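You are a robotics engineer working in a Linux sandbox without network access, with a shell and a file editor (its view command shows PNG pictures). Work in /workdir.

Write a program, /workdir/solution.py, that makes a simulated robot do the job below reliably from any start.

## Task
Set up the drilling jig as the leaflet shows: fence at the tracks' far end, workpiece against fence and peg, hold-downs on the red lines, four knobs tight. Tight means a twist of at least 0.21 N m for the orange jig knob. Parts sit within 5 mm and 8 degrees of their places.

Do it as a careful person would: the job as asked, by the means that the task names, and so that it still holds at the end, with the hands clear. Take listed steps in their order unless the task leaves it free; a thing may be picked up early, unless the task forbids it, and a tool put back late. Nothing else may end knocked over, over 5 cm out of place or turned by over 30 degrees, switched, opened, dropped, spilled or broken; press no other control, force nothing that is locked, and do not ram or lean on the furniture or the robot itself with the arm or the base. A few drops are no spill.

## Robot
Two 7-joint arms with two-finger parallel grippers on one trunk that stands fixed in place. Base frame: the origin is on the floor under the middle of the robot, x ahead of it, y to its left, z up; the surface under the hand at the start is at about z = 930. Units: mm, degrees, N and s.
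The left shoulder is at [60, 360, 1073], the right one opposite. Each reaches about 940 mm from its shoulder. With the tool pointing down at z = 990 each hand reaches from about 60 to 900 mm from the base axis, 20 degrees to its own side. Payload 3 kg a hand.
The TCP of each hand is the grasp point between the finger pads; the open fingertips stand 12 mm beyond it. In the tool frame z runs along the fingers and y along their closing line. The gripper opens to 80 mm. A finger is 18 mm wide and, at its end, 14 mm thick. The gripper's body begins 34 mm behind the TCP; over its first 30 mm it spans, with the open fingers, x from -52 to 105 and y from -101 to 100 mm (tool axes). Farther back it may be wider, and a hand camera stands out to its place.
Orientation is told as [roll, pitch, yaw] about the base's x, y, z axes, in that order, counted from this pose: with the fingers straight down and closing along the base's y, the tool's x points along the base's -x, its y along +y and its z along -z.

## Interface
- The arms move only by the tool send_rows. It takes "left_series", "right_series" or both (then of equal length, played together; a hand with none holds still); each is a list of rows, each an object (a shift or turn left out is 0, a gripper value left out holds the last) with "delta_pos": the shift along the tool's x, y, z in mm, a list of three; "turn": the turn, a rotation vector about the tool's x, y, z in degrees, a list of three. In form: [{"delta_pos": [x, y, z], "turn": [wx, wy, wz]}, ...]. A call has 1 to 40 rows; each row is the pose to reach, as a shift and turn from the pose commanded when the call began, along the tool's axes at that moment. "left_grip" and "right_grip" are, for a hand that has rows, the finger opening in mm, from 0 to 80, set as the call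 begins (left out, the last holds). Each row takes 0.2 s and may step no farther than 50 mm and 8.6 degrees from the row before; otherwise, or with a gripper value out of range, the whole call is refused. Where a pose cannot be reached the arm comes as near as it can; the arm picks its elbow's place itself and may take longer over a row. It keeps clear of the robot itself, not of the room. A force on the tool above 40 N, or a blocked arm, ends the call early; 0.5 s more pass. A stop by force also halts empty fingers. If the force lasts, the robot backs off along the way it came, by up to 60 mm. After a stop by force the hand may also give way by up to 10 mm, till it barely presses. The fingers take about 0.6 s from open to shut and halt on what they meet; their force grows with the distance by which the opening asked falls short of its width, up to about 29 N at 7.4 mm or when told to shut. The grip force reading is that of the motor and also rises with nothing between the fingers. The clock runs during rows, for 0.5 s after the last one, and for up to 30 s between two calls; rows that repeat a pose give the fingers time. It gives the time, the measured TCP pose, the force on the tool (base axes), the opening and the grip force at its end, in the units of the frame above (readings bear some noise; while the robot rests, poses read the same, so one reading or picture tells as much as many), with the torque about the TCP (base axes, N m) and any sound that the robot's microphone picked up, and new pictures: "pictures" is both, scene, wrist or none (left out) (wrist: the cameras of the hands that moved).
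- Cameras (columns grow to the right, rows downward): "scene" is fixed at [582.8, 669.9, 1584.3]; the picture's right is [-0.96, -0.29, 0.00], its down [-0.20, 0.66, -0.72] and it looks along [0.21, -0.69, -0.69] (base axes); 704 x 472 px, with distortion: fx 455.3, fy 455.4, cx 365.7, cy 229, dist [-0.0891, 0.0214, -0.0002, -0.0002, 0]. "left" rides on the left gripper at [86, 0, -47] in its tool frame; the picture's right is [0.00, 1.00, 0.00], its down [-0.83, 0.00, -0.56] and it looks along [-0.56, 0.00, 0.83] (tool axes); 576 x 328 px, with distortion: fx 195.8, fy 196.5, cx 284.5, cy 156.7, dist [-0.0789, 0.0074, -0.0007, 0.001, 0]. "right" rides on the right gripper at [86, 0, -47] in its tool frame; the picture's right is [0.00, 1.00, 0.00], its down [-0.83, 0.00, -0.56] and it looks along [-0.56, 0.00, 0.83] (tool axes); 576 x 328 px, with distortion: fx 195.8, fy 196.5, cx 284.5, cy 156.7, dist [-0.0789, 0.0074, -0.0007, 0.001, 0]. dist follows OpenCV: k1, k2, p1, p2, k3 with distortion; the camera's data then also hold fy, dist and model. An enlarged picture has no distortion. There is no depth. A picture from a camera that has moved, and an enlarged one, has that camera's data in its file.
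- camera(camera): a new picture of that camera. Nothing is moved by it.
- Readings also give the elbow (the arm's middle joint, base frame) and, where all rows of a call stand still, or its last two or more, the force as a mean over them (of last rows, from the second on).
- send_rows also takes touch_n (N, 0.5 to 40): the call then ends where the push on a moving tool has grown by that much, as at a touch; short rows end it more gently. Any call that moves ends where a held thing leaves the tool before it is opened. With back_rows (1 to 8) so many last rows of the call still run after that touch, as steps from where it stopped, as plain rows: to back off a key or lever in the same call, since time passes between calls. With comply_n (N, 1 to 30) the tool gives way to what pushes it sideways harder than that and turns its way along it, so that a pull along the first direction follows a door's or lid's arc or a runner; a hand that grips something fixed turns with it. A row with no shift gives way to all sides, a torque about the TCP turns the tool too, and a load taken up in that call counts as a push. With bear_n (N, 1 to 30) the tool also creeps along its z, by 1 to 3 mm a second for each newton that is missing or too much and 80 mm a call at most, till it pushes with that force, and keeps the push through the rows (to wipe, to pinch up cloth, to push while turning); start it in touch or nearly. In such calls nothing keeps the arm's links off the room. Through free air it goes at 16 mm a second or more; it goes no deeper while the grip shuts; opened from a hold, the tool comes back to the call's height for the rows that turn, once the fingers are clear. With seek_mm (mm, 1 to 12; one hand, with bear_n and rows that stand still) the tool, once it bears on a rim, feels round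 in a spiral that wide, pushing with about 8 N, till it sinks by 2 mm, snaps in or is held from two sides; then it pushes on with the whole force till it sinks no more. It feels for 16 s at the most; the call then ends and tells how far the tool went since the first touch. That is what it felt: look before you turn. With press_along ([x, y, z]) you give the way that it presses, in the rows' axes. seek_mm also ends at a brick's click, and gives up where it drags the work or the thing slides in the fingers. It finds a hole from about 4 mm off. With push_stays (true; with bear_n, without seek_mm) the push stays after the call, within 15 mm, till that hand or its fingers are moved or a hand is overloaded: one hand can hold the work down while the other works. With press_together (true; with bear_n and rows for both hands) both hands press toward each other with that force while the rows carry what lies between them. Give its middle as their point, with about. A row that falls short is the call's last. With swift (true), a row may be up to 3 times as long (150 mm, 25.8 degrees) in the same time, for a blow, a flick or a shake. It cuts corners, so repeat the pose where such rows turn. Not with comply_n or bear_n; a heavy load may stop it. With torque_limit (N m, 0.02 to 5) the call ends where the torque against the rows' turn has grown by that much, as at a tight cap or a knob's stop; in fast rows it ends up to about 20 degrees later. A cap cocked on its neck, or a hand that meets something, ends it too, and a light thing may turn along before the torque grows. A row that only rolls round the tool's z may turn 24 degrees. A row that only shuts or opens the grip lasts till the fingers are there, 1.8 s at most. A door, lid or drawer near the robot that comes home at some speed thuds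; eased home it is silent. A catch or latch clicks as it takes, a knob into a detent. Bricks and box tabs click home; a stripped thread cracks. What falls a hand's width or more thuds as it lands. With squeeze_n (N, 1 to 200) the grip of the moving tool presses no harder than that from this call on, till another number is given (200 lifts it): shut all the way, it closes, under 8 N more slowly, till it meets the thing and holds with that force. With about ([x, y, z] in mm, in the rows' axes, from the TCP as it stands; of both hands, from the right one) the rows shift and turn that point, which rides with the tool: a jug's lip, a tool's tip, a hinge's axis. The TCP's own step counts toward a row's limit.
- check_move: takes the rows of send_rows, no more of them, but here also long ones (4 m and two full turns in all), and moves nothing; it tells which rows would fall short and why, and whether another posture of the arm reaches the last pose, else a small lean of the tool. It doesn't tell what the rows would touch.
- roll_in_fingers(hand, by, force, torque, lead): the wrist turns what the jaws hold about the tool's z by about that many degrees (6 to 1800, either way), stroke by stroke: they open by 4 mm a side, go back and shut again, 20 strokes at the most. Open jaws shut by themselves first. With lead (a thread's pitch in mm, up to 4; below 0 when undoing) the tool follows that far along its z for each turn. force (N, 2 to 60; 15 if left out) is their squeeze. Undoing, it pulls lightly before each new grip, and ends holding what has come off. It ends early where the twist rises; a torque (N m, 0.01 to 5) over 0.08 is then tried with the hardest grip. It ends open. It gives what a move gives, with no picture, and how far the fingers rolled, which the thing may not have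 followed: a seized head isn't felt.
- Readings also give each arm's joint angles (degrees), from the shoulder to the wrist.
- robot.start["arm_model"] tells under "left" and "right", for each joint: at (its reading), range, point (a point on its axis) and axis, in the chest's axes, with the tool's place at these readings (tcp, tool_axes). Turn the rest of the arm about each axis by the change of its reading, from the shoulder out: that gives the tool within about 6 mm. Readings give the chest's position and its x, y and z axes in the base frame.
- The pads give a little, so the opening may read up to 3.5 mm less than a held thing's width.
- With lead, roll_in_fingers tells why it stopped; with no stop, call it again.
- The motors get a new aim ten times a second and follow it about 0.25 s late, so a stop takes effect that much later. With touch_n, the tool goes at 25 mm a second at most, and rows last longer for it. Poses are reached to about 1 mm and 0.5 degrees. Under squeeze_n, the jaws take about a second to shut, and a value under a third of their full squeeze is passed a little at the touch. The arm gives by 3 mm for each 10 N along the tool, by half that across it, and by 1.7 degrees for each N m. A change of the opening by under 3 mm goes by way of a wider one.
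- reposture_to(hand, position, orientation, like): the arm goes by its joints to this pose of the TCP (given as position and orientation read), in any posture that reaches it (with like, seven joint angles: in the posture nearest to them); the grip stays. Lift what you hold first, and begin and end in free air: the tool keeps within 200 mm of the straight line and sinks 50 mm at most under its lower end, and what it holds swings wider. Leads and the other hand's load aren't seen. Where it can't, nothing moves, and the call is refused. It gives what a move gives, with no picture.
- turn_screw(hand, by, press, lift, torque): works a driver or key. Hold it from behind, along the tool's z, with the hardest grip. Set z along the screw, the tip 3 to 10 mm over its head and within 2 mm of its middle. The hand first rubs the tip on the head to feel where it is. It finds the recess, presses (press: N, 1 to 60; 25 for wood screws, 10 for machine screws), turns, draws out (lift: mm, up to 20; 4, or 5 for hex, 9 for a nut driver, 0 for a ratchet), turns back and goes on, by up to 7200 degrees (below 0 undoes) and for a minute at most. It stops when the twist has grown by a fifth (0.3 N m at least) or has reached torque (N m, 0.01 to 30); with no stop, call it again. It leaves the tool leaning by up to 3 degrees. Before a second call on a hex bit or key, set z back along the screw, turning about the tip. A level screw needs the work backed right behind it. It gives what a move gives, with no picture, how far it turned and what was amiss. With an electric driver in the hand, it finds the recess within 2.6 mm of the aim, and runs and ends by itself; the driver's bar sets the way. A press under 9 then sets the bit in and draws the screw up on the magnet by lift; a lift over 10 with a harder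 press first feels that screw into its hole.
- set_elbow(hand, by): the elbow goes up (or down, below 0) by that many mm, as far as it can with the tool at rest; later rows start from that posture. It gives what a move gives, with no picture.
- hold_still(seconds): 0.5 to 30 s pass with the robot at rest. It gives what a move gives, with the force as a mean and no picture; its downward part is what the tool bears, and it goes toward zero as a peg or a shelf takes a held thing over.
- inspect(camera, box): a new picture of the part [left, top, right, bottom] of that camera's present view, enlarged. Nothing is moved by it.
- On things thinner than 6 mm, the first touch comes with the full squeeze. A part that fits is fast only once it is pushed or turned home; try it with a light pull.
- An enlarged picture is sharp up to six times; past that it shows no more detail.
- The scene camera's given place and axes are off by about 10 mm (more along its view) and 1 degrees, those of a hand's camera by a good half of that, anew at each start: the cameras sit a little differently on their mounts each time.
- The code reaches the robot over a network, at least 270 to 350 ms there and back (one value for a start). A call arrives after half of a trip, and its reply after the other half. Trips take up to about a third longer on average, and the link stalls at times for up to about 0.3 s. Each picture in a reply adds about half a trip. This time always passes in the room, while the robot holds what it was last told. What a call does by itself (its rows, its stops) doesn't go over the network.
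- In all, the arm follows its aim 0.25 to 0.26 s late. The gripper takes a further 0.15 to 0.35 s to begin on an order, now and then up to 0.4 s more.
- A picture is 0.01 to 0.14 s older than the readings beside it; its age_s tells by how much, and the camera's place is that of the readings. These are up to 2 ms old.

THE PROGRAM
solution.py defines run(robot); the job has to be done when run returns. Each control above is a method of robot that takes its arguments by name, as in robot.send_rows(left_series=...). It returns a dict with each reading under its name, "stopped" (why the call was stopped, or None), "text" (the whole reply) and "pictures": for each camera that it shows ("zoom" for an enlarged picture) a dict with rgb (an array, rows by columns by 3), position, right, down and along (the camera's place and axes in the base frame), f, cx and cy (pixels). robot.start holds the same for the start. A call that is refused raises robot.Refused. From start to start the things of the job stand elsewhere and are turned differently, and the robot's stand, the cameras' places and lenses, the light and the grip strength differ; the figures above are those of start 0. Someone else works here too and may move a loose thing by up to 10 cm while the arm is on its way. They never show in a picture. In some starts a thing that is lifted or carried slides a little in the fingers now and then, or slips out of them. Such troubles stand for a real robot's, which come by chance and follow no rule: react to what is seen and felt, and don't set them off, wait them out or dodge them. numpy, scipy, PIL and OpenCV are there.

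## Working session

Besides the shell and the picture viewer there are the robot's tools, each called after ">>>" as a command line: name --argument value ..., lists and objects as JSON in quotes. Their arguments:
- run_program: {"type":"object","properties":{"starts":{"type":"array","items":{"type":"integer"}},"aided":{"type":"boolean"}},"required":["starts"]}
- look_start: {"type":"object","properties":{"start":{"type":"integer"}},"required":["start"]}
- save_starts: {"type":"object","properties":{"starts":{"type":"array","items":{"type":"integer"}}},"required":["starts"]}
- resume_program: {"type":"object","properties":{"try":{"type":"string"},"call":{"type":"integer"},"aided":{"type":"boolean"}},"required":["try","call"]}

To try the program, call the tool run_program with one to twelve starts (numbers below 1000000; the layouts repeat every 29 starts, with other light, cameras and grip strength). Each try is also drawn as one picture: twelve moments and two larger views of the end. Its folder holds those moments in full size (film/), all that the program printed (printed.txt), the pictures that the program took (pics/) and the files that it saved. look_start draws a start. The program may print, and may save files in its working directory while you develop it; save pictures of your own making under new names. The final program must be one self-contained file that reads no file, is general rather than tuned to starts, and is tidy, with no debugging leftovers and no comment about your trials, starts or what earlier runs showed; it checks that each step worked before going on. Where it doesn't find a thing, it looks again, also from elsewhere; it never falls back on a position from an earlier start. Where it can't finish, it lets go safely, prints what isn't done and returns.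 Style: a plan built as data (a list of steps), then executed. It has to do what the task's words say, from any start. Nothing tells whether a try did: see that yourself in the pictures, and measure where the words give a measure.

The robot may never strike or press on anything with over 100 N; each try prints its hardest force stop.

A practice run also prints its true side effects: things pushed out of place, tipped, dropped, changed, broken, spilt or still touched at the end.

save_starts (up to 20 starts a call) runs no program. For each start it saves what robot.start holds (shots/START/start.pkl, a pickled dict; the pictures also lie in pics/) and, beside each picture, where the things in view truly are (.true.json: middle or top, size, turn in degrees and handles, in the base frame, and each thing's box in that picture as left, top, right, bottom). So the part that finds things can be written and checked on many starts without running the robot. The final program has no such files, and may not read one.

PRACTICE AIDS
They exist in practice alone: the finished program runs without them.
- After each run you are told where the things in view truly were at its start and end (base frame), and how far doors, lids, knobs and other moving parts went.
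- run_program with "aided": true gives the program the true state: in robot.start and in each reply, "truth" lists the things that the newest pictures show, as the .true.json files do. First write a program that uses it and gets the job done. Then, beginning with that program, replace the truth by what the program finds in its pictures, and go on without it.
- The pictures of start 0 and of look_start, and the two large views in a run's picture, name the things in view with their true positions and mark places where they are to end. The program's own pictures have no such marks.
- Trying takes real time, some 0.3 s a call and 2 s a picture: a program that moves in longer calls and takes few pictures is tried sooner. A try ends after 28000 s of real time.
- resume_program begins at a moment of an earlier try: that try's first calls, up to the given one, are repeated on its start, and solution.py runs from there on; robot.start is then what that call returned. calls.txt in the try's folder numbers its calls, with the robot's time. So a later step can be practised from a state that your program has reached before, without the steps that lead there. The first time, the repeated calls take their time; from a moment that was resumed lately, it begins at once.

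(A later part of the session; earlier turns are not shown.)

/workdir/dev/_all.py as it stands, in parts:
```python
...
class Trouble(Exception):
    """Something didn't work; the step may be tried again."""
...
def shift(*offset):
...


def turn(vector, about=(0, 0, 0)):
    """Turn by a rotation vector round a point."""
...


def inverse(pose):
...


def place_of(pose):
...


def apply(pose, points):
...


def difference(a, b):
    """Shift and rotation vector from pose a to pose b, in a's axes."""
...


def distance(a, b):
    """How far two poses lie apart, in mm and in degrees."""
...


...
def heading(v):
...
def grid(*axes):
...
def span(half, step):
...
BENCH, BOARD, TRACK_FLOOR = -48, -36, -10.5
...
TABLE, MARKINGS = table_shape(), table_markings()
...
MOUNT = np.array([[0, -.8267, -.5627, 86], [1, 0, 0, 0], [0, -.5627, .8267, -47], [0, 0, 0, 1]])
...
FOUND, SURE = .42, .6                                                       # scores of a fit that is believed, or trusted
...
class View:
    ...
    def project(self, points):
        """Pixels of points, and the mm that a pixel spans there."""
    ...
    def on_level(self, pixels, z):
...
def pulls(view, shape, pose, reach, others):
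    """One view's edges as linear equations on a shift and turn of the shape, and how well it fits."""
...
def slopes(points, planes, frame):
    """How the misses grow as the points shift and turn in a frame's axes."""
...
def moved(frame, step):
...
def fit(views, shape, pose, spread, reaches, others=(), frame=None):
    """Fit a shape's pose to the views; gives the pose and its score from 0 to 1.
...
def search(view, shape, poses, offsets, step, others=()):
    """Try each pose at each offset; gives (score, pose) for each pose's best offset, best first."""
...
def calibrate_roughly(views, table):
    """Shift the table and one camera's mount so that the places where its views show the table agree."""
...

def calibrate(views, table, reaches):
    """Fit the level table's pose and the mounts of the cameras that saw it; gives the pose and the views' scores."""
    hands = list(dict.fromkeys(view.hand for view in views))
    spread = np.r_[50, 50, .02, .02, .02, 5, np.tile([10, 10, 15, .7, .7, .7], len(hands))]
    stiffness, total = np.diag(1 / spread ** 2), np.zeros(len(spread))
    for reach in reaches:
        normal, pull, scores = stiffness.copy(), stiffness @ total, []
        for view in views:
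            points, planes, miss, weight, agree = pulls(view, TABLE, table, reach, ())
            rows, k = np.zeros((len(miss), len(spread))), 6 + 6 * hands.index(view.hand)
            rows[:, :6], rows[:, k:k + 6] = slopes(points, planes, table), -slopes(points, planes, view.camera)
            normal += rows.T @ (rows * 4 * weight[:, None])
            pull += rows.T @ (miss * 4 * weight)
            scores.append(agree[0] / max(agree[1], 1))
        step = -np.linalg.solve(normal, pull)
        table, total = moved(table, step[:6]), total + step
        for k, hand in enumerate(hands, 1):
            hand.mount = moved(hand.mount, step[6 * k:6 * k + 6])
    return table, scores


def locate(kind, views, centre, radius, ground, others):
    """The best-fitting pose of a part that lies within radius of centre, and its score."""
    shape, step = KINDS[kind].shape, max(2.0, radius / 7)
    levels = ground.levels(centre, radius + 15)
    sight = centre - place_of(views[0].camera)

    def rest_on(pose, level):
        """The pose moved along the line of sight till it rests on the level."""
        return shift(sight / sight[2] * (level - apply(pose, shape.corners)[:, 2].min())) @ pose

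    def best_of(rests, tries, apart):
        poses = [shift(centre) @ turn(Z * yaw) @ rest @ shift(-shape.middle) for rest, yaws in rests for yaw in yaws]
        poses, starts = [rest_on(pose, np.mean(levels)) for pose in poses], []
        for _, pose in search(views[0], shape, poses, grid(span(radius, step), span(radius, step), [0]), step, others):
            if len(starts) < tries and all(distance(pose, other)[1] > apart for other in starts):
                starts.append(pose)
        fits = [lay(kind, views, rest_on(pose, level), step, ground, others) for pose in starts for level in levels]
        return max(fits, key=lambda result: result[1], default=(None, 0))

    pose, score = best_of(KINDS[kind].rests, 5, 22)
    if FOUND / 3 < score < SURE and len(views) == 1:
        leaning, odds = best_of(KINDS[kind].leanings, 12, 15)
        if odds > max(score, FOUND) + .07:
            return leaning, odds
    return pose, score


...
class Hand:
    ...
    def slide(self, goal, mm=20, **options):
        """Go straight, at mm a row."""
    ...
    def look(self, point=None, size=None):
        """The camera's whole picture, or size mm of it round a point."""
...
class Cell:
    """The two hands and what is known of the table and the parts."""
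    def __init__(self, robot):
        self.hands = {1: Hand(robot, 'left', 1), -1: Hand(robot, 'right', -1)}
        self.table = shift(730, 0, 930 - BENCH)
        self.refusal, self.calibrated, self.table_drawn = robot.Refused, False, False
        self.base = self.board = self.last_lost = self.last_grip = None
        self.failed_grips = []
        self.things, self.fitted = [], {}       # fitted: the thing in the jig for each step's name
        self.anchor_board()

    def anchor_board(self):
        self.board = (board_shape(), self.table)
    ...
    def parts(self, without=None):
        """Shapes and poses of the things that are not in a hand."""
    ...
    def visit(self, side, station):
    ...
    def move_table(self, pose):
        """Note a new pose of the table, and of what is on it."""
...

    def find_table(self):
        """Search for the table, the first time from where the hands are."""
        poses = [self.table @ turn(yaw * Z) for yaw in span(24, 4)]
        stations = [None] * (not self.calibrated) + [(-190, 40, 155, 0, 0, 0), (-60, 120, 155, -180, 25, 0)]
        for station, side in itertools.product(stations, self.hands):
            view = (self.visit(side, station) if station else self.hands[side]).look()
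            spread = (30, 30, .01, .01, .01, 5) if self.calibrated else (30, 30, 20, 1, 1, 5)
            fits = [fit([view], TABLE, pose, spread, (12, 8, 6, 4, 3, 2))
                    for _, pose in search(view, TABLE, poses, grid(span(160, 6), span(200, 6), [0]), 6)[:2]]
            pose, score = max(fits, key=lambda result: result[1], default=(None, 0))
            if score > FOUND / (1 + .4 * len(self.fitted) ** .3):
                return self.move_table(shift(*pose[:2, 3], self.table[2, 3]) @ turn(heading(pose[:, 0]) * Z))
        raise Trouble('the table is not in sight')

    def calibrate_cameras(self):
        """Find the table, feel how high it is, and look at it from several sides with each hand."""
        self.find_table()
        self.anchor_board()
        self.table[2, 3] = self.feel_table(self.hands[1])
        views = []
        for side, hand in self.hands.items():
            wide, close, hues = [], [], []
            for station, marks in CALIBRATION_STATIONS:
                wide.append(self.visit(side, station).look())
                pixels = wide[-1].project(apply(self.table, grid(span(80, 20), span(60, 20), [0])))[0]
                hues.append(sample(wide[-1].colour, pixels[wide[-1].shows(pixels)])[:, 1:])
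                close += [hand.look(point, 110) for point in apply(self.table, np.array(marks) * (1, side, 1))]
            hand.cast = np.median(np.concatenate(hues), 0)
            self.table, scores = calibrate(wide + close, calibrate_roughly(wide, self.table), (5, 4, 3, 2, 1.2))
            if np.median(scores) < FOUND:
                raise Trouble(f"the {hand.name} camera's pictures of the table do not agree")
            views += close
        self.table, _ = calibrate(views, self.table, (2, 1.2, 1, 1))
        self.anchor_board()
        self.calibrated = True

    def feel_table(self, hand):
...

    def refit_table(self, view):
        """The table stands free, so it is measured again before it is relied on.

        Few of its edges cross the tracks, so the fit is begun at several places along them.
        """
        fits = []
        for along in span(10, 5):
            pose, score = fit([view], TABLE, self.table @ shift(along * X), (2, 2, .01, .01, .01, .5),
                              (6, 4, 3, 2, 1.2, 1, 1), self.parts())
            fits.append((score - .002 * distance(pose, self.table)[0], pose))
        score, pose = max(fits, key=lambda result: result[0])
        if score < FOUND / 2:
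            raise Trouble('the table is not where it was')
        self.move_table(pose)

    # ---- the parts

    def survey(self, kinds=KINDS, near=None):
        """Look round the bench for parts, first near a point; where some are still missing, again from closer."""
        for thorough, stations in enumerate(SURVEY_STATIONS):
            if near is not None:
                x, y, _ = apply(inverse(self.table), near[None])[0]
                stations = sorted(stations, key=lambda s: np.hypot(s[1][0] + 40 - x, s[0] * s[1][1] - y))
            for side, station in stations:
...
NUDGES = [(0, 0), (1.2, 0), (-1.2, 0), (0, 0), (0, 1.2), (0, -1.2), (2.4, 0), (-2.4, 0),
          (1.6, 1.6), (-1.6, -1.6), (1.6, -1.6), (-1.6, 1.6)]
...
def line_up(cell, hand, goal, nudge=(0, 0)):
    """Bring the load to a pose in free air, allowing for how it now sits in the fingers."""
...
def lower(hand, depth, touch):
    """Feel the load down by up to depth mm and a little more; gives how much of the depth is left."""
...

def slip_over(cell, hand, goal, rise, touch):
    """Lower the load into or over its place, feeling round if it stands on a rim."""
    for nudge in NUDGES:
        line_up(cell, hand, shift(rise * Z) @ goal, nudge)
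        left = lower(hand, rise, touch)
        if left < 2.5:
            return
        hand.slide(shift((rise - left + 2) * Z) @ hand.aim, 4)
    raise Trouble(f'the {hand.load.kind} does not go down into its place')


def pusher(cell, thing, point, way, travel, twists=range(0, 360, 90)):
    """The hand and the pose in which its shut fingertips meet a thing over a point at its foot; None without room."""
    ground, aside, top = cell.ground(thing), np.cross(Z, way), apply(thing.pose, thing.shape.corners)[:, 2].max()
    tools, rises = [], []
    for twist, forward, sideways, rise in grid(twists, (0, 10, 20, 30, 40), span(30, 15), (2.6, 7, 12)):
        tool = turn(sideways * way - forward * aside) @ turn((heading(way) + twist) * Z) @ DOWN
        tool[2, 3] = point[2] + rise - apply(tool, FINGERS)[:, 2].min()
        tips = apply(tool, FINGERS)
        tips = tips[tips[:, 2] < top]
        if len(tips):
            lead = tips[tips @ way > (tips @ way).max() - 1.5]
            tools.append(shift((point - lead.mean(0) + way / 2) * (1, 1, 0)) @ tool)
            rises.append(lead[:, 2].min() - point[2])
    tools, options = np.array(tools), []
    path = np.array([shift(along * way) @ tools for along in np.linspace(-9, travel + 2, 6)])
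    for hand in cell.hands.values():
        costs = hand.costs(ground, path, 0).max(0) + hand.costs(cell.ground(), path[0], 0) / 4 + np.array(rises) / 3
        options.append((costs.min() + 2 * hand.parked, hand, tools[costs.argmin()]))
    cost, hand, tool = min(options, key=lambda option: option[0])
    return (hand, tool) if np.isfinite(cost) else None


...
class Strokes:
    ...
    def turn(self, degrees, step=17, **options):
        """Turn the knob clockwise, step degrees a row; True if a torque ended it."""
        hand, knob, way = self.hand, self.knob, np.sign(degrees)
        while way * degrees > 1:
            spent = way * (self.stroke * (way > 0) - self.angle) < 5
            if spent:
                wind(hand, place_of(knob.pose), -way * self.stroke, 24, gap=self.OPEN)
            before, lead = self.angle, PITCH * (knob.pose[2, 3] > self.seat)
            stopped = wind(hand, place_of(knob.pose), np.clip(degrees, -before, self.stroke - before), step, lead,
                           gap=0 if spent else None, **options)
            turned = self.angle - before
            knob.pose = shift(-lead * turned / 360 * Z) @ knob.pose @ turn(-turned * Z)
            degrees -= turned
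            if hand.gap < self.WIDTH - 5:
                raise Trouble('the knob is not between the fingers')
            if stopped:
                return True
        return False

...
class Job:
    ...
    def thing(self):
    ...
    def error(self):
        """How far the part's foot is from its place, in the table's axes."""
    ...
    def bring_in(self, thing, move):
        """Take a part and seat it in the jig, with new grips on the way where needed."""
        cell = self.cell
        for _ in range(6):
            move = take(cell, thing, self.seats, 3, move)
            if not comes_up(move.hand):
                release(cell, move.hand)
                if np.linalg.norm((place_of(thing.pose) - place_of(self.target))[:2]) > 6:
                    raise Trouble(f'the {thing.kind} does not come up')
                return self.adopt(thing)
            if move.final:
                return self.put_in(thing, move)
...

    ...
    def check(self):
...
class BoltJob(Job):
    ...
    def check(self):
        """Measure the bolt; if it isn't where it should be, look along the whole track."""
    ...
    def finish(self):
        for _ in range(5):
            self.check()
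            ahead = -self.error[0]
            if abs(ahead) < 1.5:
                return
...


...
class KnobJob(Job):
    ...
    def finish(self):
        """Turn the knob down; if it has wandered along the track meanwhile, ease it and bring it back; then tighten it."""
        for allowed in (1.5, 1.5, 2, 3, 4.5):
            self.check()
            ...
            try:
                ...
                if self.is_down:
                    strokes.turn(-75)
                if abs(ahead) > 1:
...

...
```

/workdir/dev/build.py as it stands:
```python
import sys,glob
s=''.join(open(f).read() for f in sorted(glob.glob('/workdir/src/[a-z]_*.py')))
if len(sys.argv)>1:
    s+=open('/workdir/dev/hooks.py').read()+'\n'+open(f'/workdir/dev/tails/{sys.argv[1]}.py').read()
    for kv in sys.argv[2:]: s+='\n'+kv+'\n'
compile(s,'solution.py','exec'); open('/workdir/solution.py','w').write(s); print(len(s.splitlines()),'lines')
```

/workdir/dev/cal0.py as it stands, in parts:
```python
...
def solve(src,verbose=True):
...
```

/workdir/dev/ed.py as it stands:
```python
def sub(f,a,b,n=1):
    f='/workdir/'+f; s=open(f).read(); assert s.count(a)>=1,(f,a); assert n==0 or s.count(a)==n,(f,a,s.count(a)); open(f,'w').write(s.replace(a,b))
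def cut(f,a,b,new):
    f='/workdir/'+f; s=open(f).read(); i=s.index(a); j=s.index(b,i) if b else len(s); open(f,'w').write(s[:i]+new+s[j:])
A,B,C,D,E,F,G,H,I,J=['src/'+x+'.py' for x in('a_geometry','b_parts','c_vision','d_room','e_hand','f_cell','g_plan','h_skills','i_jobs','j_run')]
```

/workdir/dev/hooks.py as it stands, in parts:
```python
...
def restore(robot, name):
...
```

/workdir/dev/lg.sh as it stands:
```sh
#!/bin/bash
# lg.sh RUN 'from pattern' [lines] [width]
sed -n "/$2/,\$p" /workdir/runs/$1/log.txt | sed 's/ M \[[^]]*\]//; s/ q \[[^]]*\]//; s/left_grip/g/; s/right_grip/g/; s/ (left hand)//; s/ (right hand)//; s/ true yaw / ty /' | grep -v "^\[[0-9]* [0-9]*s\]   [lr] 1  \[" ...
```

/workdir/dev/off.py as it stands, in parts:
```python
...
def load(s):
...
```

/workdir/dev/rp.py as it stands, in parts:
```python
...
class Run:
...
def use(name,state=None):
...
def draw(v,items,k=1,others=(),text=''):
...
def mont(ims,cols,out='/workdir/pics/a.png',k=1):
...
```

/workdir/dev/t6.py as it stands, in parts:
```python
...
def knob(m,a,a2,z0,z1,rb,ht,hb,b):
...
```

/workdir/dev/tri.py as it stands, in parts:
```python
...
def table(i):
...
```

View /workdir/pics/a.png

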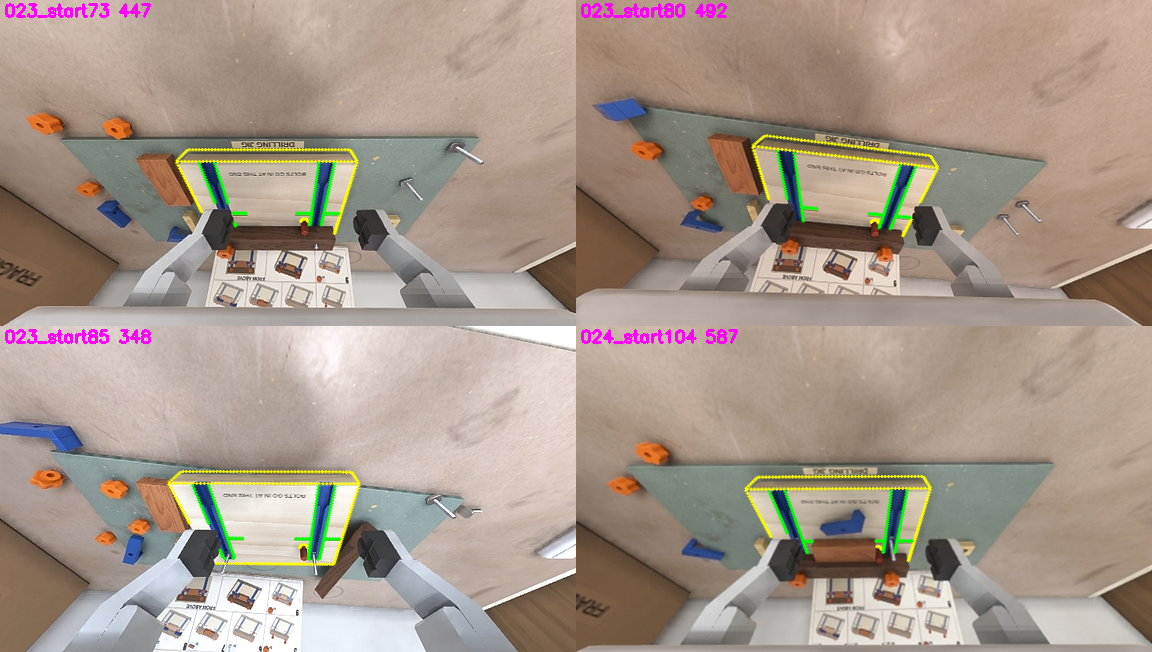

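```bash
cd /workdir && dev/lg.sh 024_start109 'STEP 13 ' 200 170 | grep -E "PUSH|measure|TROUB|STEP|load hold|PICK|lower|relocate" | head -42; echo;  dev/lg.sh 024_start114 'STEP 14 ' 200 170 | grep -E "PUSH|measure|TROUB|STEP|load hold|PICK|lower|refit|'touch_n': 4" | head -36
```

```text
[644 1271s] === STEP 13 left hold-down
[648 1276s] measure True bolt 647 0.77 [775.9 187.3 991.6] yaw -17.7 tilt 0.0 ERR [-1.1 -0.7 -0.4] ty -90.0 tilt 0 rel [ 17.04  99.38 -10.5 ]
[653 1296s] relocate True hold 0.65 [ 915.7 -265.4  949.7] yaw 27.9 tilt 16.1 ERR [-0.3  0.6  0.7] ty -152.0 tilt 16
[654 1296s] PICK hold right cost 18.5 lean 14>14 final False tcp [-25.5   0.   28.4]
[663 1329s] load hold slid [-0.  0.  0.  0. -0. -0.] [708.5  88.  999.2] yaw 60.5 tilt 15.9 ERR [-0.5 -0.   1.2] ty -120.0 tilt 16
[668 1337s] lower left 0.6
[676 1352s] relocate True hold 0.87 [707.5  86.8 985.9] yaw 60.5 tilt 15.7 ERR [ 0.5 -0.2  0.9] ty -120.0 tilt 16
[677 1352s] PICK hold left cost 2.0 lean 6>10 final True tcp [-10.52   0.    28.75]
[687 1373s] load hold slid [ 0.  0. -0.  0. -0.  0.] [ 775.9  178.6 1024.6] yaw -89.6 tilt 0.1 ERR [-0.1 -0.4  1.6] ty 91.0 tilt 3
[690 1382s] lower left 3.5
[692 1384s] load hold slid [-0. -0. -0.  0.  0. -0.] [ 776.4  178.5 1018.1] yaw -89.1 tilt 0.0 ERR [ 0.4 -0.5  2.1] ty 91.0 tilt 3
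[696 1394s] lower left 3.9
[698 1396s] load hold slid [-0.  0. -0. -0.  0. -0.] [ 775.6  177.  1018.1] yaw -89.7 tilt 0.0 ERR [-0.4 -0.   2.1] ty 90.0 tilt 3
[700 1404s] lower left 4.3
[702 1406s] load hold slid [ 0. -0.  0.  0.  0. -0.] [ 775.5  179.9 1018.4] yaw -89.1 tilt 0.0 ERR [-0.5 -0.1  2.4] ty 91.0 tilt 3
[706 1415s] lower left 4.3
[708 1417s] load hold slid [ 0.  0.  0.  0. -0.  0.] [ 775.9  177.7 1018. ] yaw -89.6 tilt 0.0 ERR [-0.1 -0.3  2. ] ty 90.0 tilt 3
[711 1426s] lower left 4.0
[713 1428s] load hold slid [-0.  0.  0. -0. -0.  0.] [ 777.1  177.5 1018.5] yaw -89.2 tilt 0.1 ERR [ 0.1 -0.5  2.5] ty 91.0 tilt 3
[718 1439s] lower left 3.1
[720 1441s] load hold slid [-0.  0.  0. -0.  0. -0.] [ 774.6  178.1 1019. ] yaw -89.2 tilt 0.1 ERR [-0.4 -0.9  2. ] ty 91.0 tilt 2
[723 1446s] lower left 20.2
[725 1447s] load hold slid [ 0.  0.  0. -0. -0. -0.] [ 775.7  175.9 1018.4] yaw -89.5 tilt 0.2 ERR [-0.3 -0.1  2.4] ty 91.0 tilt 3
[728 1452s] lower left 21.0
[730 1453s] load hold slid [-0.  0. -0. -0. -0.  0.] [ 775.9  181.2 1017.7] yaw -89.4 tilt 0.0 ERR [-0.1 -0.8  2.7] ty 91.0 tilt 3
[732 1457s] lower left 19.9
[734 1459s] load hold slid [-0.  0. -0. -0. -0.  0.] [ 778.1  176.7 1019.7] yaw -89.4 tilt 0.0 ERR [ 0.1 -0.3  2.7] ty 91.0 tilt 3
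[736 1463s] lower left 21.0
[738 1464s] load hold slid [-0. -0. -0. -0. -0.  0.] [ 773.9  180.2 1017.5] yaw -89.4 tilt 0.0 ERR [-0.1 -0.8  1.5] ty 91.0 tilt 3
[743 1471s] lower left 20.6
[745 1472s] load hold slid [-0.  0. -0. -0. -0.  0.] [ 774.2  176.  1018.2] yaw -89.4 tilt 0.0 ERR [ 0.2 -1.   2.2] ty 91.0 tilt 3
[747 1480s] lower left 4.4
[748 1482s] TROUBLE the hold does not go down into its place
[752 1494s] lower left 2.7
[758 1500s] measure True bolt 757 0.77 [777.4 188.5 991.6] yaw -19.7 tilt 0.0 ERR [ 0.4  0.5 -0.4] ty -90.0 tilt 0 rel [ 18.36 100.4  -10.5 ]
[761 1510s] relocate True hold 0.92 [708.1  86.6 986.1] yaw 60.8 tilt 15.4 ERR [ 0.1 -0.4  1.1] ty -119.0 tilt 16
[762 1510s] PICK hold left cost 6.2 lean 5>10 final True tcp [-24.52   0.    28.75]
[771 1531s] load hold slid [ 0. -0.  0. -0.  0. -0.] [ 776.2  179.7 1024.6] yaw -89.5 tilt 0.3 ERR [ 0.2 -0.3  0.6] ty 90.0 tilt 0
[776 1542s] lower left 0.2
[783 1550s] measure True hold 782 0.76 [779.  179.5 994. ] yaw -89.4 tilt 0.0 ERR [0.  0.5 0. ] ty 91.0 tilt 0 rel [ 20.31 100.41   0.  ]
[783 1550s] === STEP 14 right hold-down
[787 1555s] measure True bolt 786 0.53 [780.3 -11.8 991.6] yaw -0.6 tilt 0.0 ERR [ 0.3  0.2 -0.4] ty 92.0 tilt 0 rel [ 19.53 -99.73 -10.5 ]

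[810 1634s] === STEP 14 right hold-down
[814 1639s] refit 814 [758.8 -12.4 960. ] yaw 0.6 tilt 0.0 ERR [-1.2 -0.4 -0. ] ty -90.0 tilt 0
[814 1639s] measure True bolt 813 0.91 [ 778.9 -111.9  991.5] yaw -150.0 tilt 0.0 ERR [-0.1  0.1 -0.5] ty -90.0 tilt 0 rel [ 19.04 -99.69 -10.5 ]
[820 1656s] PICK hold right cost 67.8 lean 30>60 final False tcp [27.92  9.86 25.8 ]
[830 1681s] load hold slid [-0.  0. -0. -0.  0. -0.] [ 693.1  -12.1 1029.6] yaw -32.7 tilt 89.9 ERR [0.1 0.9 0.6] ty 147.0 tilt 90
[833 1687s] lower left 0.2
[839 1698s] PICK hold right cost 36.5 lean 0>0 final False tcp [31.  -0.  25.8]
[848 1720s] load hold slid [ 0.  0. -0. -0.  0. -0.] [ 685.7  -13.1 1031.1] yaw 0.9 tilt 90.0 ERR [-0.3 -0.1  1.1] ty -162.0 tilt 90
[851 1726s] lower left 1.0
[858 1742s] PICK hold left cost 23.2 lean 50>40 final True tcp [22.5   0.   31.16]
[869 1768s] load hold slid [-0.  0. -0.  0. -0.  0.] [ 778.8 -103.  1024.6] yaw 90.4 tilt 0.5 ERR [-0.2 -0.  -1.4] ty -90.0 tilt 0
[874 1779s]   l 26 {'touch_n': 4} [778.9, -90.1, 1009.1] [0.2, 39.9, 91.0] F [0.3, 0.3, 1.0] g 23.7 stopped in row 26: TOUCH 
[874 1779s] lower left 0.0
[881 1793s] refit 881 [763.9 -12.3 960. ] yaw 0.5 tilt 0.0 ERR [ 3.9 -0.3 -0. ] ty -90.0 tilt 0
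[881 1793s] measure True hold 880 0.79 [ 779.2 -103.4  993.9] yaw 91.3 tilt 0.0 ERR [ 0.2 -0.4 -0.1] ty -89.0 tilt 0 rel [  14.68 -100.21    0.  ]
[881 1793s] TROUBLE it sits off its place
[885 1800s] refit 885 [759.1 -12.5 960. ] yaw 0.6 tilt 0.0 ERR [-0.9 -0.5 -0. ] ty -90.0 tilt 0
[885 1800s] measure True bolt 884 0.79 [ 779.8 -111.8  991.5] yaw -149.2 tilt 0.0 ERR [ 0.8  0.2 -0.5] ty -90.0 tilt 0 rel [ 19.62 -99.53 -10.5 ]
[889 1805s] PICK hold right cost 1.3 lean 0>0 final True tcp [-24.    0.   28.8]
[900 1825s] load hold slid [ 0.  0.  0.  0. -0. -0.] [ 779.2 -102.8 1024.5] yaw 91.0 tilt 0.1 ERR [ 0.2  0.2 -0.5] ty -89.0 tilt 0
[903 1835s]   r 26 {'touch_n': 4} [780.1, -135.5, 1007.1] [0.4, 0.1, 90.5] F [0.0, 0.1, 0.4] g 23.8 stopped in row 26: TOUCH 
[903 1835s] lower left 0.2
[909 1842s] refit 909 [758.6 -12.1 960. ] yaw 0.7 tilt 0.0 ERR [-1.4 -0.1 -0. ] ty -90.0 tilt 0
[909 1842s] measure True hold 908 0.68 [ 780.2 -103.8  993.9] yaw 90.7 tilt 0.0 ERR [ 0.2  0.2 -0.1] ty -90.0 tilt 0 rel [  20.63 -100.8     0.  ]
[909 1842s] === STEP 15 right clamp knob
[913 1846s] refit 913 [759.5 -11.5 960. ] yaw 0.6 tilt 0.0 ERR [-0.5  0.5 -0. ] ty -90.0 tilt 0
[913 1846s] measure True bolt 912 0.76 [ 779.6 -111.   991.5] yaw -168.5 tilt 0.0 ERR [ 0.6  1.  -0.5] ty -90.0 tilt 0 rel [ 19.11 -99.69 -10.5 ]
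[917 1856s] PICK knob right cost 0.3 lean 0>0 final True tcp [-0.   0.  18.5]
[931 1882s] lower left 0.2
[940 1896s] refit 940 [758.5 -12.4 960. ] yaw 0.7 tilt 0.0 ERR [-1.5 -0.4 -0. ] ty -90.0 tilt 0
[940 1896s] measure True knob 939 0.65 [ 780.1 -111.7 1026.5] yaw 46.0 tilt 0.0 ERR [ 0.1  0.3 -0.5] ty 166.0 tilt 0 rel [ 20.43 -99.59  37.52]
[966 1973s] refit 966 [758.5 -12.1 960. ] yaw 0.5 tilt 0.0 ERR [-1.5 -0.1 -0. ] ty -90.0 tilt 0
[966 1973s] measure True knob 965 0.66 [ 780.1 -111.9 1020.9] yaw -1.6 tilt 0.0 ERR [ 0.1  0.1 -0.1] ty 118.0 tilt 0 rel [ 20.74 -99.94  32.  ]
[982 2006s] === STEP 16 left clamp knob
[987 2013s] refit 987 [760.5 -11.5 960. ] yaw 0.6 tilt 0.0 ERR [ 0.5  0.5 -0. ] ty -90.0 tilt 0
[987 2013s] measure True bolt 986 0.88 [778.3  88.8 991.5] yaw -163.8 tilt 0.0 ERR [ 0.3  0.8 -0.5] ty 90.0 tilt 0 rel [ 18.81 100.07 -10.5 ]
```

```bash
cd /workdir/dev && cat > p3.py <<'EOF'
from ed import *
cut(F,'    def find_table(self):','    def calibrate_cameras(self):','''    def fit_table(self, view, pose):
        """The table's pose near a given one, and its score. Few edges cross the tracks, so it is tried at several places along them."""
        fits = [fit([view], TABLE, pose @ shift(along * X), (2, 2, .01, .01, .01, .5), (6, 4, 3, 2, 1.2, 1, 1), self.parts())
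                for along in span(10, 5)]
        return max(fits, key=lambda result: result[1] - .002 * distance(result[0], pose)[0])

    def find_table(self):
        """Search for the table: the first time from where the hands are, later from over its near edge."""
        poses = [self.table @ turn(yaw * Z) for yaw in span(24, 4)]
        stations = [None] * (not self.calibrated) + [(-160, 40, 145, -175, 25, 0), (-190, 40, 155, 0, 0, 0)]
        for station, side in itertools.product(stations, self.hands):
            view = (self.visit(side, station) if station else self.hands[side]).look()
            spread = (30, 30, .01, .01, .01, 5) if self.calibrated else (30, 30, 20, 1, 1, 5)
            fits = [fit([view], TABLE, pose, spread, (12, 8, 6, 4, 3, 2))
                    for _, pose in search(view, TABLE, poses, grid(span(160, 6), span(200, 6), [0]), 6)[:2]]
            if self.calibrated:
                fits = [self.fit_table(view, pose) for pose in (self.table, *(pose for pose, _ in fits))]
            pose, score = max(fits, key=lambda result: result[1], default=(None, 0))
            if score > FOUND:
                self.sighted = shift(*pose[:2, 3], self.table[2, 3]) @ turn(heading(pose[:, 0]) * Z)
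                return self.move_table(self.sighted)
        raise Trouble('the table is not in sight')

''')
cut(F,'    def refit_table(self, view):','    # ---- the parts','''    def refit_table(self, view):
        """The table stands free, so it is measured again before it is relied on.

        Edges of parts can pass for those that cross the tracks, so a shift that way needs a look at its near edge.
        """
        pose, score = self.fit_table(view, self.table)
        if score > FOUND / 2 and abs(difference(self.sighted, pose)[0]) < 2:
            self.move_table(pose)
        else:
            self.find_table()

''')
sub(F,"        self.table = shift(730, 0, 930 - BENCH)\n","        self.table = self.sighted = shift(730, 0, 930 - BENCH)      # as last measured, and as last seen whole\n")
sub(F,"        self.table, _ = calibrate(views, self.table, (2, 1.2, 1, 1))\n","        self.table = self.sighted = calibrate(views, self.table, (2, 1.2, 1, 1))[0]\n")
cut(H,'def slip_over(','def pusher(','''def slip_over(cell, hand, goal, rise, touch):
    """Lower the load into or over its place, feeling round if it stands on a rim."""
    gripped = hand.held
    for tried, nudge in enumerate(NUDGES):
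        hand.held = gripped
        line_up(cell, hand, shift(rise * Z) @ goal, nudge)
        left = lower(hand, rise, touch)
        if left < (5 if tried else 2.5):
            return
        hand.slide(shift((rise - left + 2) * Z) @ hand.aim, 4)
    raise Trouble(f'the {hand.load.kind} does not go down into its place')


''')
sub(I,'''        for _ in range(5):
            self.check()
            ahead = -self.error[0]
            if abs(ahead) < 1.5:''','''        for allowed in (1.5, 1.5, 2.2, 2.6, 3):
            self.check()
            ahead = -self.error[0]
            if abs(ahead) < allowed:''')
sub(I,"for allowed in (1.5, 1.5, 2, 3, 4.5):","for allowed in (2, 2, 2.5, 3, 4):")
sub(I,"strokes.turn(-75)","strokes.turn(-300)")
sub(H,"PITCH * (knob.pose[2, 3] > self.seat)","PITCH * (way < 0 or knob.pose[2, 3] > self.seat)")
sub(I,'''                if np.linalg.norm((place_of(thing.pose) - place_of(self.target))[:2]) > 6:
''','''                if (abs(difference(self.cell.table @ shift(self.step.place), thing.pose)[:2]) > (30, 6)).any():
''')
EOF
python3 p3.py && sed -i 's/cell.table = D\[.table.\]$/cell.table = cell.sighted = D["table"]/' hooks.py && grep -n "sighted" hooks.py | cut -c1-60 && cat > k13.py <<'EOF'
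from rp import *
import re
rng=np.random.default_rng(0)
for d in sorted(glob.glob('/workdir/runs/024_start*'))[int(sys.argv[1])::2]:
    run=os.path.basename(d); r=Run(run); a=restore(r,f'{d}/state0.pkl')[0]; true=a.table
    for n in range(40,100):
        if r.calls[n][0]=='inspect' and r.calls[n][1]['box']==[0,0,576,328] and r.calls[n][1]['camera']=='left':
            v=r.view(n,a)
            if np.linalg.norm(apply(inverse(true),place_of(v.tool)[None])[0,:2]-(-190,30))<20: break
    out=[]
    for off,yaw in (((0,0,0),0),((14,-10,0),8),((-20,6,0),-8)):
        a.table=shift(off)@true@turn(yaw*Z)
        class Hd: look=staticmethod(lambda: v)
        a.visit=lambda *k: Hd; r.quiet=True; import rp; rp.R=None
        t=time.time(); 
        try: Cell.find_table(a)
        except AttributeError: pass
        out.append(difference(true,a.table)[[0,1,5]].round(1))
    res=np.array([(place_of(inverse(true)@p)[0],s) for p,s in (fit([v],TABLE,true@shift(al*X),(2,2,.01,.01,.01,.5),(6,4,3,2,1.2,1,1)) for al in range(-20,21,5))])
    o=np.argsort(-res[:,1]); other=[i for i in o if abs(res[i,0]-res[o[0],0])>2.5][0]
    print(run,n,out,res[o[0]],res[other],round(time.time()-t,1))
mont([draw(v,[(TABLE,true)])],1)
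EOF
python3 k13.py 0 & python3 k13.py 1; wait
```

```text
70:    cell.last_lost = cell.last_grip = None; cell.failed_g
024_start103 78 [array([-0.5,  0.4, -0.1]), array([-0.5,  0.4, -0.1]), array([-0.5,  0.4, -0.1])] [-0.5   0.82] [20.72  0.65] 2.7
024_start105 77 [array([ 0.3, -0.1, -0. ]), array([ 0.3, -0.1, -0. ]), array([ 0.3, -0.1, -0. ])] [0.19 0.81] [-11.22   0.62] 2.4
024_start108 78 [array([ 0.3,  0.3, -0. ]), array([ 0.3,  0.3, -0. ]), array([ 0.3,  0.3, -0. ])] [0.14 0.82] [20.57  0.65] 2.3
024_start114 77 [array([0.3, 1.5, 0.1]), array([0.3, 1.5, 0.1]), array([0.3, 1.5, 0.1])] [0.15 0.74] [-11.15   0.61] 2.0
024_start94 81 [array([ 0.1, -0.2, -0. ]), array([ 0.1, -0.2, -0. ]), array([ 0.1, -0.2, -0. ])] [0.1  0.88] [-10.89   0.67] 1.9
024_start99 77 [array([-0.7,  2.2,  0. ]), array([-0.7,  2.2,  0. ]), array([-0.7,  2.2,  0. ])] [-0.64  0.76] [2.57 0.73] 1.8
024_start102 83 [array([-0.1,  0.2,  0. ]), array([-0.1,  0.2,  0. ]), array([-0.1,  0.2,  0. ])] [-0.15  0.79] [20.47  0.63] 2.5
024_start104 77 [array([ 0.2,  0.6, -0. ]), array([0.2, 0.6, 0. ]), array([-0. ,  0.6, -0.1])] [0.15 0.8 ] [-10.73   0.63] 2.4
024_start107 80 [array([ 0.3, -0.2,  0. ]), array([ 0.3, -0.2,  0. ]), array([ 0.3, -0.2,  0. ])] [0.3  0.83] [20.86  0.64] 2.6
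024_start109 84 [array([ 0.1, -0.2, -0.1]), array([ 0.1, -0.2, -0.1]), array([ 0.1, -0.2, -0.1])] [0.1  0.86] [20.29  0.66] 2.1
024_start93 81 [array([ 0.1, -0.3, -0.2]), array([ 0.1, -0.3, -0.2]), array([ 0.1, -0.3, -0.2])] [0.07 0.76] [-10.57   0.63] 2.5
024_start98 81 [array([ 0.6, -0.1, -0. ]), array([ 0.6, -0.1, -0. ]), array([ 0.5, -0.1, -0. ])] [0.48 0.78] [3.39 0.74] 1.8
```

View /workdir/pics/a.png

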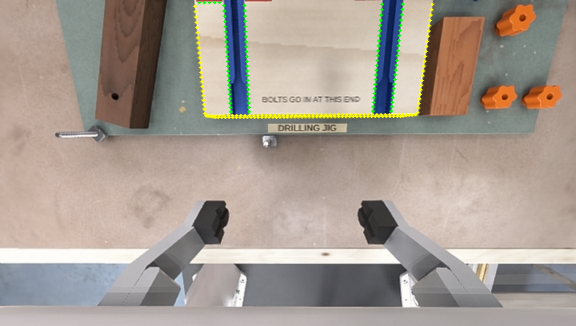

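```bash
cd /workdir && for s in 99 114 94; do grep -aE "calibrate|felt|\] table" runs/024_start$s/log.txt | head -5 | cut -c1-250; done; cd dev; cat > k14.py <<'EOF'
from rp import *
import re
for d in sorted(glob.glob('/workdir/runs/024_start*')):
    run=os.path.basename(d); r=Run(run); a=restore(r,f'{d}/state0.pkl')[0]
    E={'left':[],'right':[]}
    for l in open(d+'/log.txt',errors='ignore'):
        m=re.search(r'(?:refit|measure True \w+) (\d+) .*ERR \[(.*?)\]',l)
        if m and 'measure' in l: E[r.calls[int(m.group(1))][1]['camera']].append(np.array(m.group(2).split(),float)[:2])
    print(run,*[(h.name[0],difference(MOUNT,h.mount).round(1).tolist(),np.sqrt((np.array(E[h.name])**2).sum(1).mean()).round(2)) for h in a.hands.values()])
EOF
python3 k14.py | sed 's/np.float64//g'
```

```text
[1 0s] table [699.4  39.9 960. ] yaw -0.0 tilt 0.0 ERR [-10.6  -0.1   0. ] true yaw -90.0 tilt 0
[6 13s] felt 978.1
[28 34s] calibrate [710.   39.7 960.1] yaw -0.1 tilt 0.1 ERR [-0.  -0.3  0.1] true yaw -90.0 tilt 0 [0.78 0.76 0.83 0.82 0.8  0.52 0.69 0.84 0.66 0.85 0.84 0.83 0.84]
[51 65s] calibrate [709.6  39.8 960.1] yaw 0.6 tilt 0.1 ERR [-0.4 -0.2  0.1] true yaw -90.0 tilt 0 [0.73 0.73 0.79 0.8  0.68 0.51 0.67 0.82 0.69 0.85 0.76 0.85 0.85]
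[51 65s] calibrate [709.7  39.7 960.1] yaw 0.6 tilt 0.1 ERR [-0.3 -0.3  0.1] true yaw -90.0 tilt 0 [0.79 0.61 0.71 0.55 0.48 0.77 0.81 0.84 0.83 0.77 0.55 0.69 0.79 0.7  0.85 0.76 0.83 0.81]
[1 0s] table [755.6 -10.4 960. ] yaw 0.3 tilt 0.0 ERR [-4.4 -0.4  0. ] true yaw -90.0 tilt 0
[6 13s] felt 978.0
[28 34s] calibrate [759.9 -10.  960. ] yaw -0.2 tilt 0.0 ERR [-0.1 -0.  -0. ] true yaw -90.0 tilt 0 [0.76 0.75 0.78 0.8  0.83 0.51 0.7  0.86 0.62 0.85 0.77 0.82 0.85]
[51 66s] calibrate [759.6 -10.  960. ] yaw 0.4 tilt 0.1 ERR [-0.4  0.  -0. ] true yaw -90.0 tilt 0 [0.75 0.79 0.75 0.81 0.57 0.59 0.68 0.84 0.71 0.83 0.79 0.83 0.83]
[51 66s] calibrate [759.6 -10.  960. ] yaw 0.4 tilt 0.1 ERR [-0.4  0.  -0. ] true yaw -90.0 tilt 0 [0.84 0.63 0.7  0.53 0.48 0.73 0.73 0.87 0.85 0.61 0.63 0.7  0.85 0.71 0.83 0.77 0.82 0.81]
[1 0s] table [712.6  36.  960. ] yaw -0.3 tilt 0.0 ERR [ 2.6 -4.   0. ] true yaw -90.0 tilt 0
[6 12s] felt 977.9000000000001
[28 33s] calibrate [710.1  39.8 959.9] yaw -0.1 tilt 0.1 ERR [ 0.1 -0.2 -0.1] true yaw -90.0 tilt 0 [0.78 0.78 0.83 0.83 0.84 0.51 0.72 0.8  0.67 0.88 0.78 0.86 0.84]
[52 65s] calibrate [710.   39.6 959.9] yaw 0.1 tilt 0.0 ERR [-0.  -0.4 -0.1] true yaw -90.0 tilt 0 [0.72 0.79 0.79 0.81 0.79 0.46 0.71 0.76 0.64 0.79 0.78 0.83 0.87]
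[52 65s] calibrate [710.   39.7 959.9] yaw -0.0 tilt 0.0 ERR [-0.  -0.3 -0.1] true yaw -90.0 tilt 0 [0.86 0.6  0.76 0.74 0.61 0.87 0.75 0.84 0.79 0.81 0.49 0.7  0.72 0.64 0.81 0.78 0.84 0.86]
024_start102 ('l', [-0.7, -0.4, -1.9, -0.0, 0.2, -0.5], (0.74)) ('r', [-3.9, 1.1, -9.7, -0.3, 0.1, 0.3], (0.65))
024_start103 ('l', [-0.4, 1.8, 4.2, 0.3, 0.6, 0.4], (0.77)) ('r', [1.0, 1.3, 8.6, 0.1, -0.1, -0.5], (0.73))
024_start104 ('l', [-1.4, -2.5, -1.1, -0.0, 0.1, 0.0], (0.82)) ('r', [-2.0, -1.2, 10.7, -0.2, 0.1, -0.5], (0.75))
024_start105 ('l', [3.2, 1.7, -12.9, 0.4, -0.1, -0.6], (1.05)) ('r', [-0.5, -3.8, 6.7, 0.2, 0.2, -0.1], (0.81))
024_start107 ('l', [-0.2, 0.6, -2.4, 0.1, -0.3, 0.3], (0.81)) ('r', [2.8, 0.7, 7.4, -0.0, -0.1, -0.5], (0.86))
024_start108 ('l', [-0.0, 2.5, -10.2, -0.4, -0.0, -0.4], (5.58)) ('r', [1.9, 1.3, 4.1, 0.1, 0.5, -0.2], (0.74))
024_start109 ('l', [0.8, -1.7, 0.4, -0.1, -0.5, 0.3], (0.88)) ('r', [3.7, -2.6, -6.6, 0.3, 0.7, -0.2], (0.52))
024_start114 ('l', [-2.3, 3.8, -4.9, -0.0, 0.5, -0.1], (0.87)) ('r', [0.5, -3.5, 9.6, -0.6, -0.3, -0.3], (0.56))
024_start93 ('l', [-2.7, -0.2, -2.4, -0.2, 0.2, -0.6], (0.75)) ('r', [1.2, -2.5, 6.6, 0.4, 0.6, 0.0], (0.57))
024_start94 ('l', [1.1, -4.9, -8.6, 0.6, 0.6, -0.3], (0.74)) ('r', [-1.0, -4.5, -5.1, 0.6, 0.5, 0.0], (0.79))
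024_start98 ('l', [-3.9, 5.0, 3.9, -0.4, -0.3, 0.0], (0.94)) ('r', [-2.9, 5.3, 4.9, -0.4, -0.5, 0.4], (0.59))
024_start99 ('l', [-3.7, 7.1, 9.1, 0.3, 0.5, -0.6], (1.37)) ('r', [1.1, -6.0, -1.0, 0.2, -0.6, -0.2], (0.74))
```

```bash
cd /workdir/dev && cat > k15.py <<'EOF'
from rp import *
import rp,re
for d in sorted(glob.glob('/workdir/runs/024_start*'))[int(sys.argv[1])::2]:
    run=os.path.basename(d); r=use(run); r.quiet=True
    got=[]; cal=rp.calibrate
    def spy(views,table,reaches):
        before=[v.hand.mount for v in views[:1]+views[-1:]]
        res=cal(views,table,reaches); got.append((views,table,res[0])); return res
    rp.calibrate=spy; cell=Cell(r); mounts={}
    def spy2(views,table,reaches):
        if len(reaches)==4: mounts['own']={h.name:h.mount for h in cell.hands.values()}
        return spy(views,table,reaches)
    rp.calibrate=spy2; cell.calibrate_cameras(); rp.calibrate=cal
    snap=lambda:{h.name:h.mount for h in cell.hands.values()}
    def put(m):
        for h in cell.hands.values(): h.mount=m[h.name]
    mounts['now']=snap()
    put(mounts['own']); t=cal(got[2][0],got[2][1],(4,3,2,1.2,1,1))[0]; mounts['joint4']=snap()
    put(mounts['own']); t2=cal(got[0][0]+got[1][0],got[2][1],(4,3,3,2,2,1.2,1,1))[0]; mounts['jointall']=snap()
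    print(run,'yaws',[round(float(heading(p[:,0])),2) for p in (got[0][2],got[1][2],got[2][2],t,t2)])
    E={}
    for l in open(d+'/log.txt',errors='ignore'):
        m=re.search(r'\[(\d+) \d+s\] confirm (\w+) \[(.*?)\] yaw (\S+) tilt (\S+) ERR \[(.*?)\]',l) or re.search(r'\[\d+ \d+s\] measure True (?=(?:\w+) (\d+))(\w+) \d+ \S+ \[(.*?)\] yaw (\S+) tilt (\S+) ERR \[(.*?)\]',l)
        if not m: continue
        n=int(m.group(1)); c=np.array(m.group(3).split(),float); e=np.array(m.group(6).split(),float)
        if np.abs(e).max()>4: continue
        put(mounts['now']); v=r.view(n,cell); px=v.project(c[None])[0]
        for k,mm in mounts.items():
            put(mm); p=v.on_level(px,c[2])[0]; E.setdefault((v.hand.name[0],k),[]).append((p-(c-e))[:2])
    print('   ',*[f'{h}:{k} {np.sqrt((np.array(E[h,k])**2).sum(1).mean()):.2f}' for h,k in sorted(E)])
EOF
python3 k15.py 0 > /tmp/a0 2>&1 & python3 k15.py 1 > /tmp/a1 2>&1; wait; cat /tmp/a0 /tmp/a1
```

```text
024_start102 yaws [0.01, 0.15, 0.06, 0.05, 0.05]
    l:joint4 0.73 l:jointall 0.73 l:now 0.73 l:own 0.95 r:joint4 0.58 r:jointall 0.58 r:now 0.58 r:own 0.58
024_start104 yaws [-0.02, 0.23, 0.16, 0.09, 0.08]
    l:joint4 0.73 l:jointall 0.73 l:now 0.82 l:own 0.63 r:joint4 0.68 r:jointall 0.67 r:now 0.70 r:own 0.73
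024_start107 yaws [-0.16, 0.05, -0.05, -0.05, -0.05]
    l:joint4 0.71 l:jointall 0.70 l:now 0.70 l:own 0.65 r:joint4 0.77 r:jointall 0.77 r:now 0.77 r:own 0.74
024_start109 yaws [0.15, -0.09, 0.01, 0.02, 0.03]
    l:joint4 0.80 l:jointall 0.78 l:now 0.80 l:own 0.80 r:joint4 0.55 r:jointall 0.54 r:now 0.55 r:own 0.59
024_start93 yaws [-0.14, 0.14, 0.05, 0.05, 0.05]
    l:joint4 0.70 l:jointall 0.71 l:now 0.71 l:own 0.68 r:joint4 0.95 r:jointall 0.95 r:now 0.94 r:own 0.97
024_start98 yaws [0.23, 0.2, 0.14, 0.13, 0.13]
    l:joint4 0.96 l:jointall 0.96 l:now 0.93 l:own 0.84 r:joint4 0.52 r:jointall 0.53 r:now 0.51 r:own 0.51
024_start103 yaws [0.08, 0.15, 0.15, 0.15, 0.16]
    l:joint4 0.71 l:jointall 0.72 l:now 0.72 l:own 0.71 r:joint4 0.76 r:jointall 0.74 r:now 0.76 r:own 0.77
024_start105 yaws [-0.16, 0.09, 0.03, 0.02, 0.02]
    l:joint4 0.95 l:jointall 0.93 l:now 0.93 l:own 0.86 r:joint4 0.71 r:jointall 0.70 r:now 0.71 r:own 0.68
024_start108 yaws [0.19, 0.12, 0.11, 0.11, 0.12]
    l:joint4 0.82 l:jointall 0.79 l:now 0.82 l:own 0.64 r:joint4 0.67 r:jointall 0.66 r:now 0.67 r:own 0.66
024_start114 yaws [-0.23, 0.42, 0.39, 0.16, 0.02]
    l:joint4 0.70 l:jointall 0.69 l:now 0.84 l:own 0.88 r:joint4 0.70 r:jointall 0.78 r:now 0.69 r:own 0.71
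024_start94 yaws [-0.12, 0.07, -0.01, -0.01, -0.01]
    l:joint4 0.73 l:jointall 0.72 l:now 0.73 l:own 0.59 r:joint4 0.66 r:jointall 0.66 r:now 0.67 r:own 0.60
024_start99 yaws [-0.09, 0.6, 0.55, 0.44, 0.18]
    l:joint4 1.27 l:jointall 0.89 l:now 1.34 l:own 0.63 r:joint4 0.66 r:jointall 0.65 r:now 0.76 r:own 0.76
```

```bash
cd /workdir/dev && cat > p4.py <<'EOF'
from ed import *
cut(C,'def calibrate(views, table, reaches):','def locate(','''def calibrate(views, table):
    """Fit the level table's pose and the mount of the camera that saw it; gives the pose and the views' scores."""
    hand, total = views[0].hand, np.zeros(12)
    stiffness = np.diag(1 / np.square([50, 50, .02, .02, .02, 5, 10, 10, 15, .7, .7, .7]))
    for reach in (5, 4, 3, 2, 1.2, 1, 1):
        normal, pull, scores = stiffness.copy(), stiffness @ total, []
        for view in views:
            points, planes, miss, weight, agree = pulls(view, TABLE, table, reach, ())
            rows = np.c_[slopes(points, planes, table), -slopes(points, planes, view.camera)]
            normal += rows.T @ (rows * 4 * weight[:, None])
            pull += rows.T @ (miss * 4 * weight)
            scores.append(agree[0] / max(agree[1], 1))
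        step = -np.linalg.solve(normal, pull)
        table, hand.mount, total = moved(table, step[:6]), moved(hand.mount, step[6:]), total + step
    return table, scores


''')
sub(F,"        views = []\n        for side, hand in self.hands.items():\n            wide, close, hues","        for side, hand in self.hands.items():\n            wide, close, hues")
sub(F,"calibrate_roughly(wide, self.table), (5, 4, 3, 2, 1.2))","calibrate_roughly(wide, self.table))")
sub(F,"""            views += close
        self.table = self.sighted = calibrate(views, self.table, (2, 1.2, 1, 1))[0]
        self.anchor_board()
        self.calibrated = True
""","""        self.anchor_board()
        self.sighted, self.calibrated = self.table, True
""")
EOF
python3 p4.py && cd .. && python3 dev/build.py steps "LIMIT=3600" && cd dev && python3 - <<'EOF'
from rp import *
r=use('024_start99'); cell=Cell(r); cell.calibrate_cameras()
EOF
rm -rf ../src_025; cp -r ../src ../src_025
```

```text
2232 lines
[1] table [699.4  39.9 960. ] yaw -0.0 tilt 0.0 ERR [-10.6  -0.1   0. ] true yaw -90.0 tilt 0
[6] felt 978.1
[28] calibrate [709.9  39.7 960.1] yaw -0.1 tilt 0.1 ERR [-0.1 -0.3  0.1] true yaw -90.0 tilt 0 [0.77 0.75 0.83 0.82 0.8  0.52 0.72 0.85 0.64 0.87 0.88 0.84 0.84]
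[51] calibrate [709.6  39.8 960.1] yaw 0.6 tilt 0.1 ERR [-0.4 -0.2  0.1] true yaw -90.0 tilt 0 [0.73 0.73 0.79 0.8  0.71 0.51 0.67 0.83 0.71 0.85 0.78 0.85 0.87]
```

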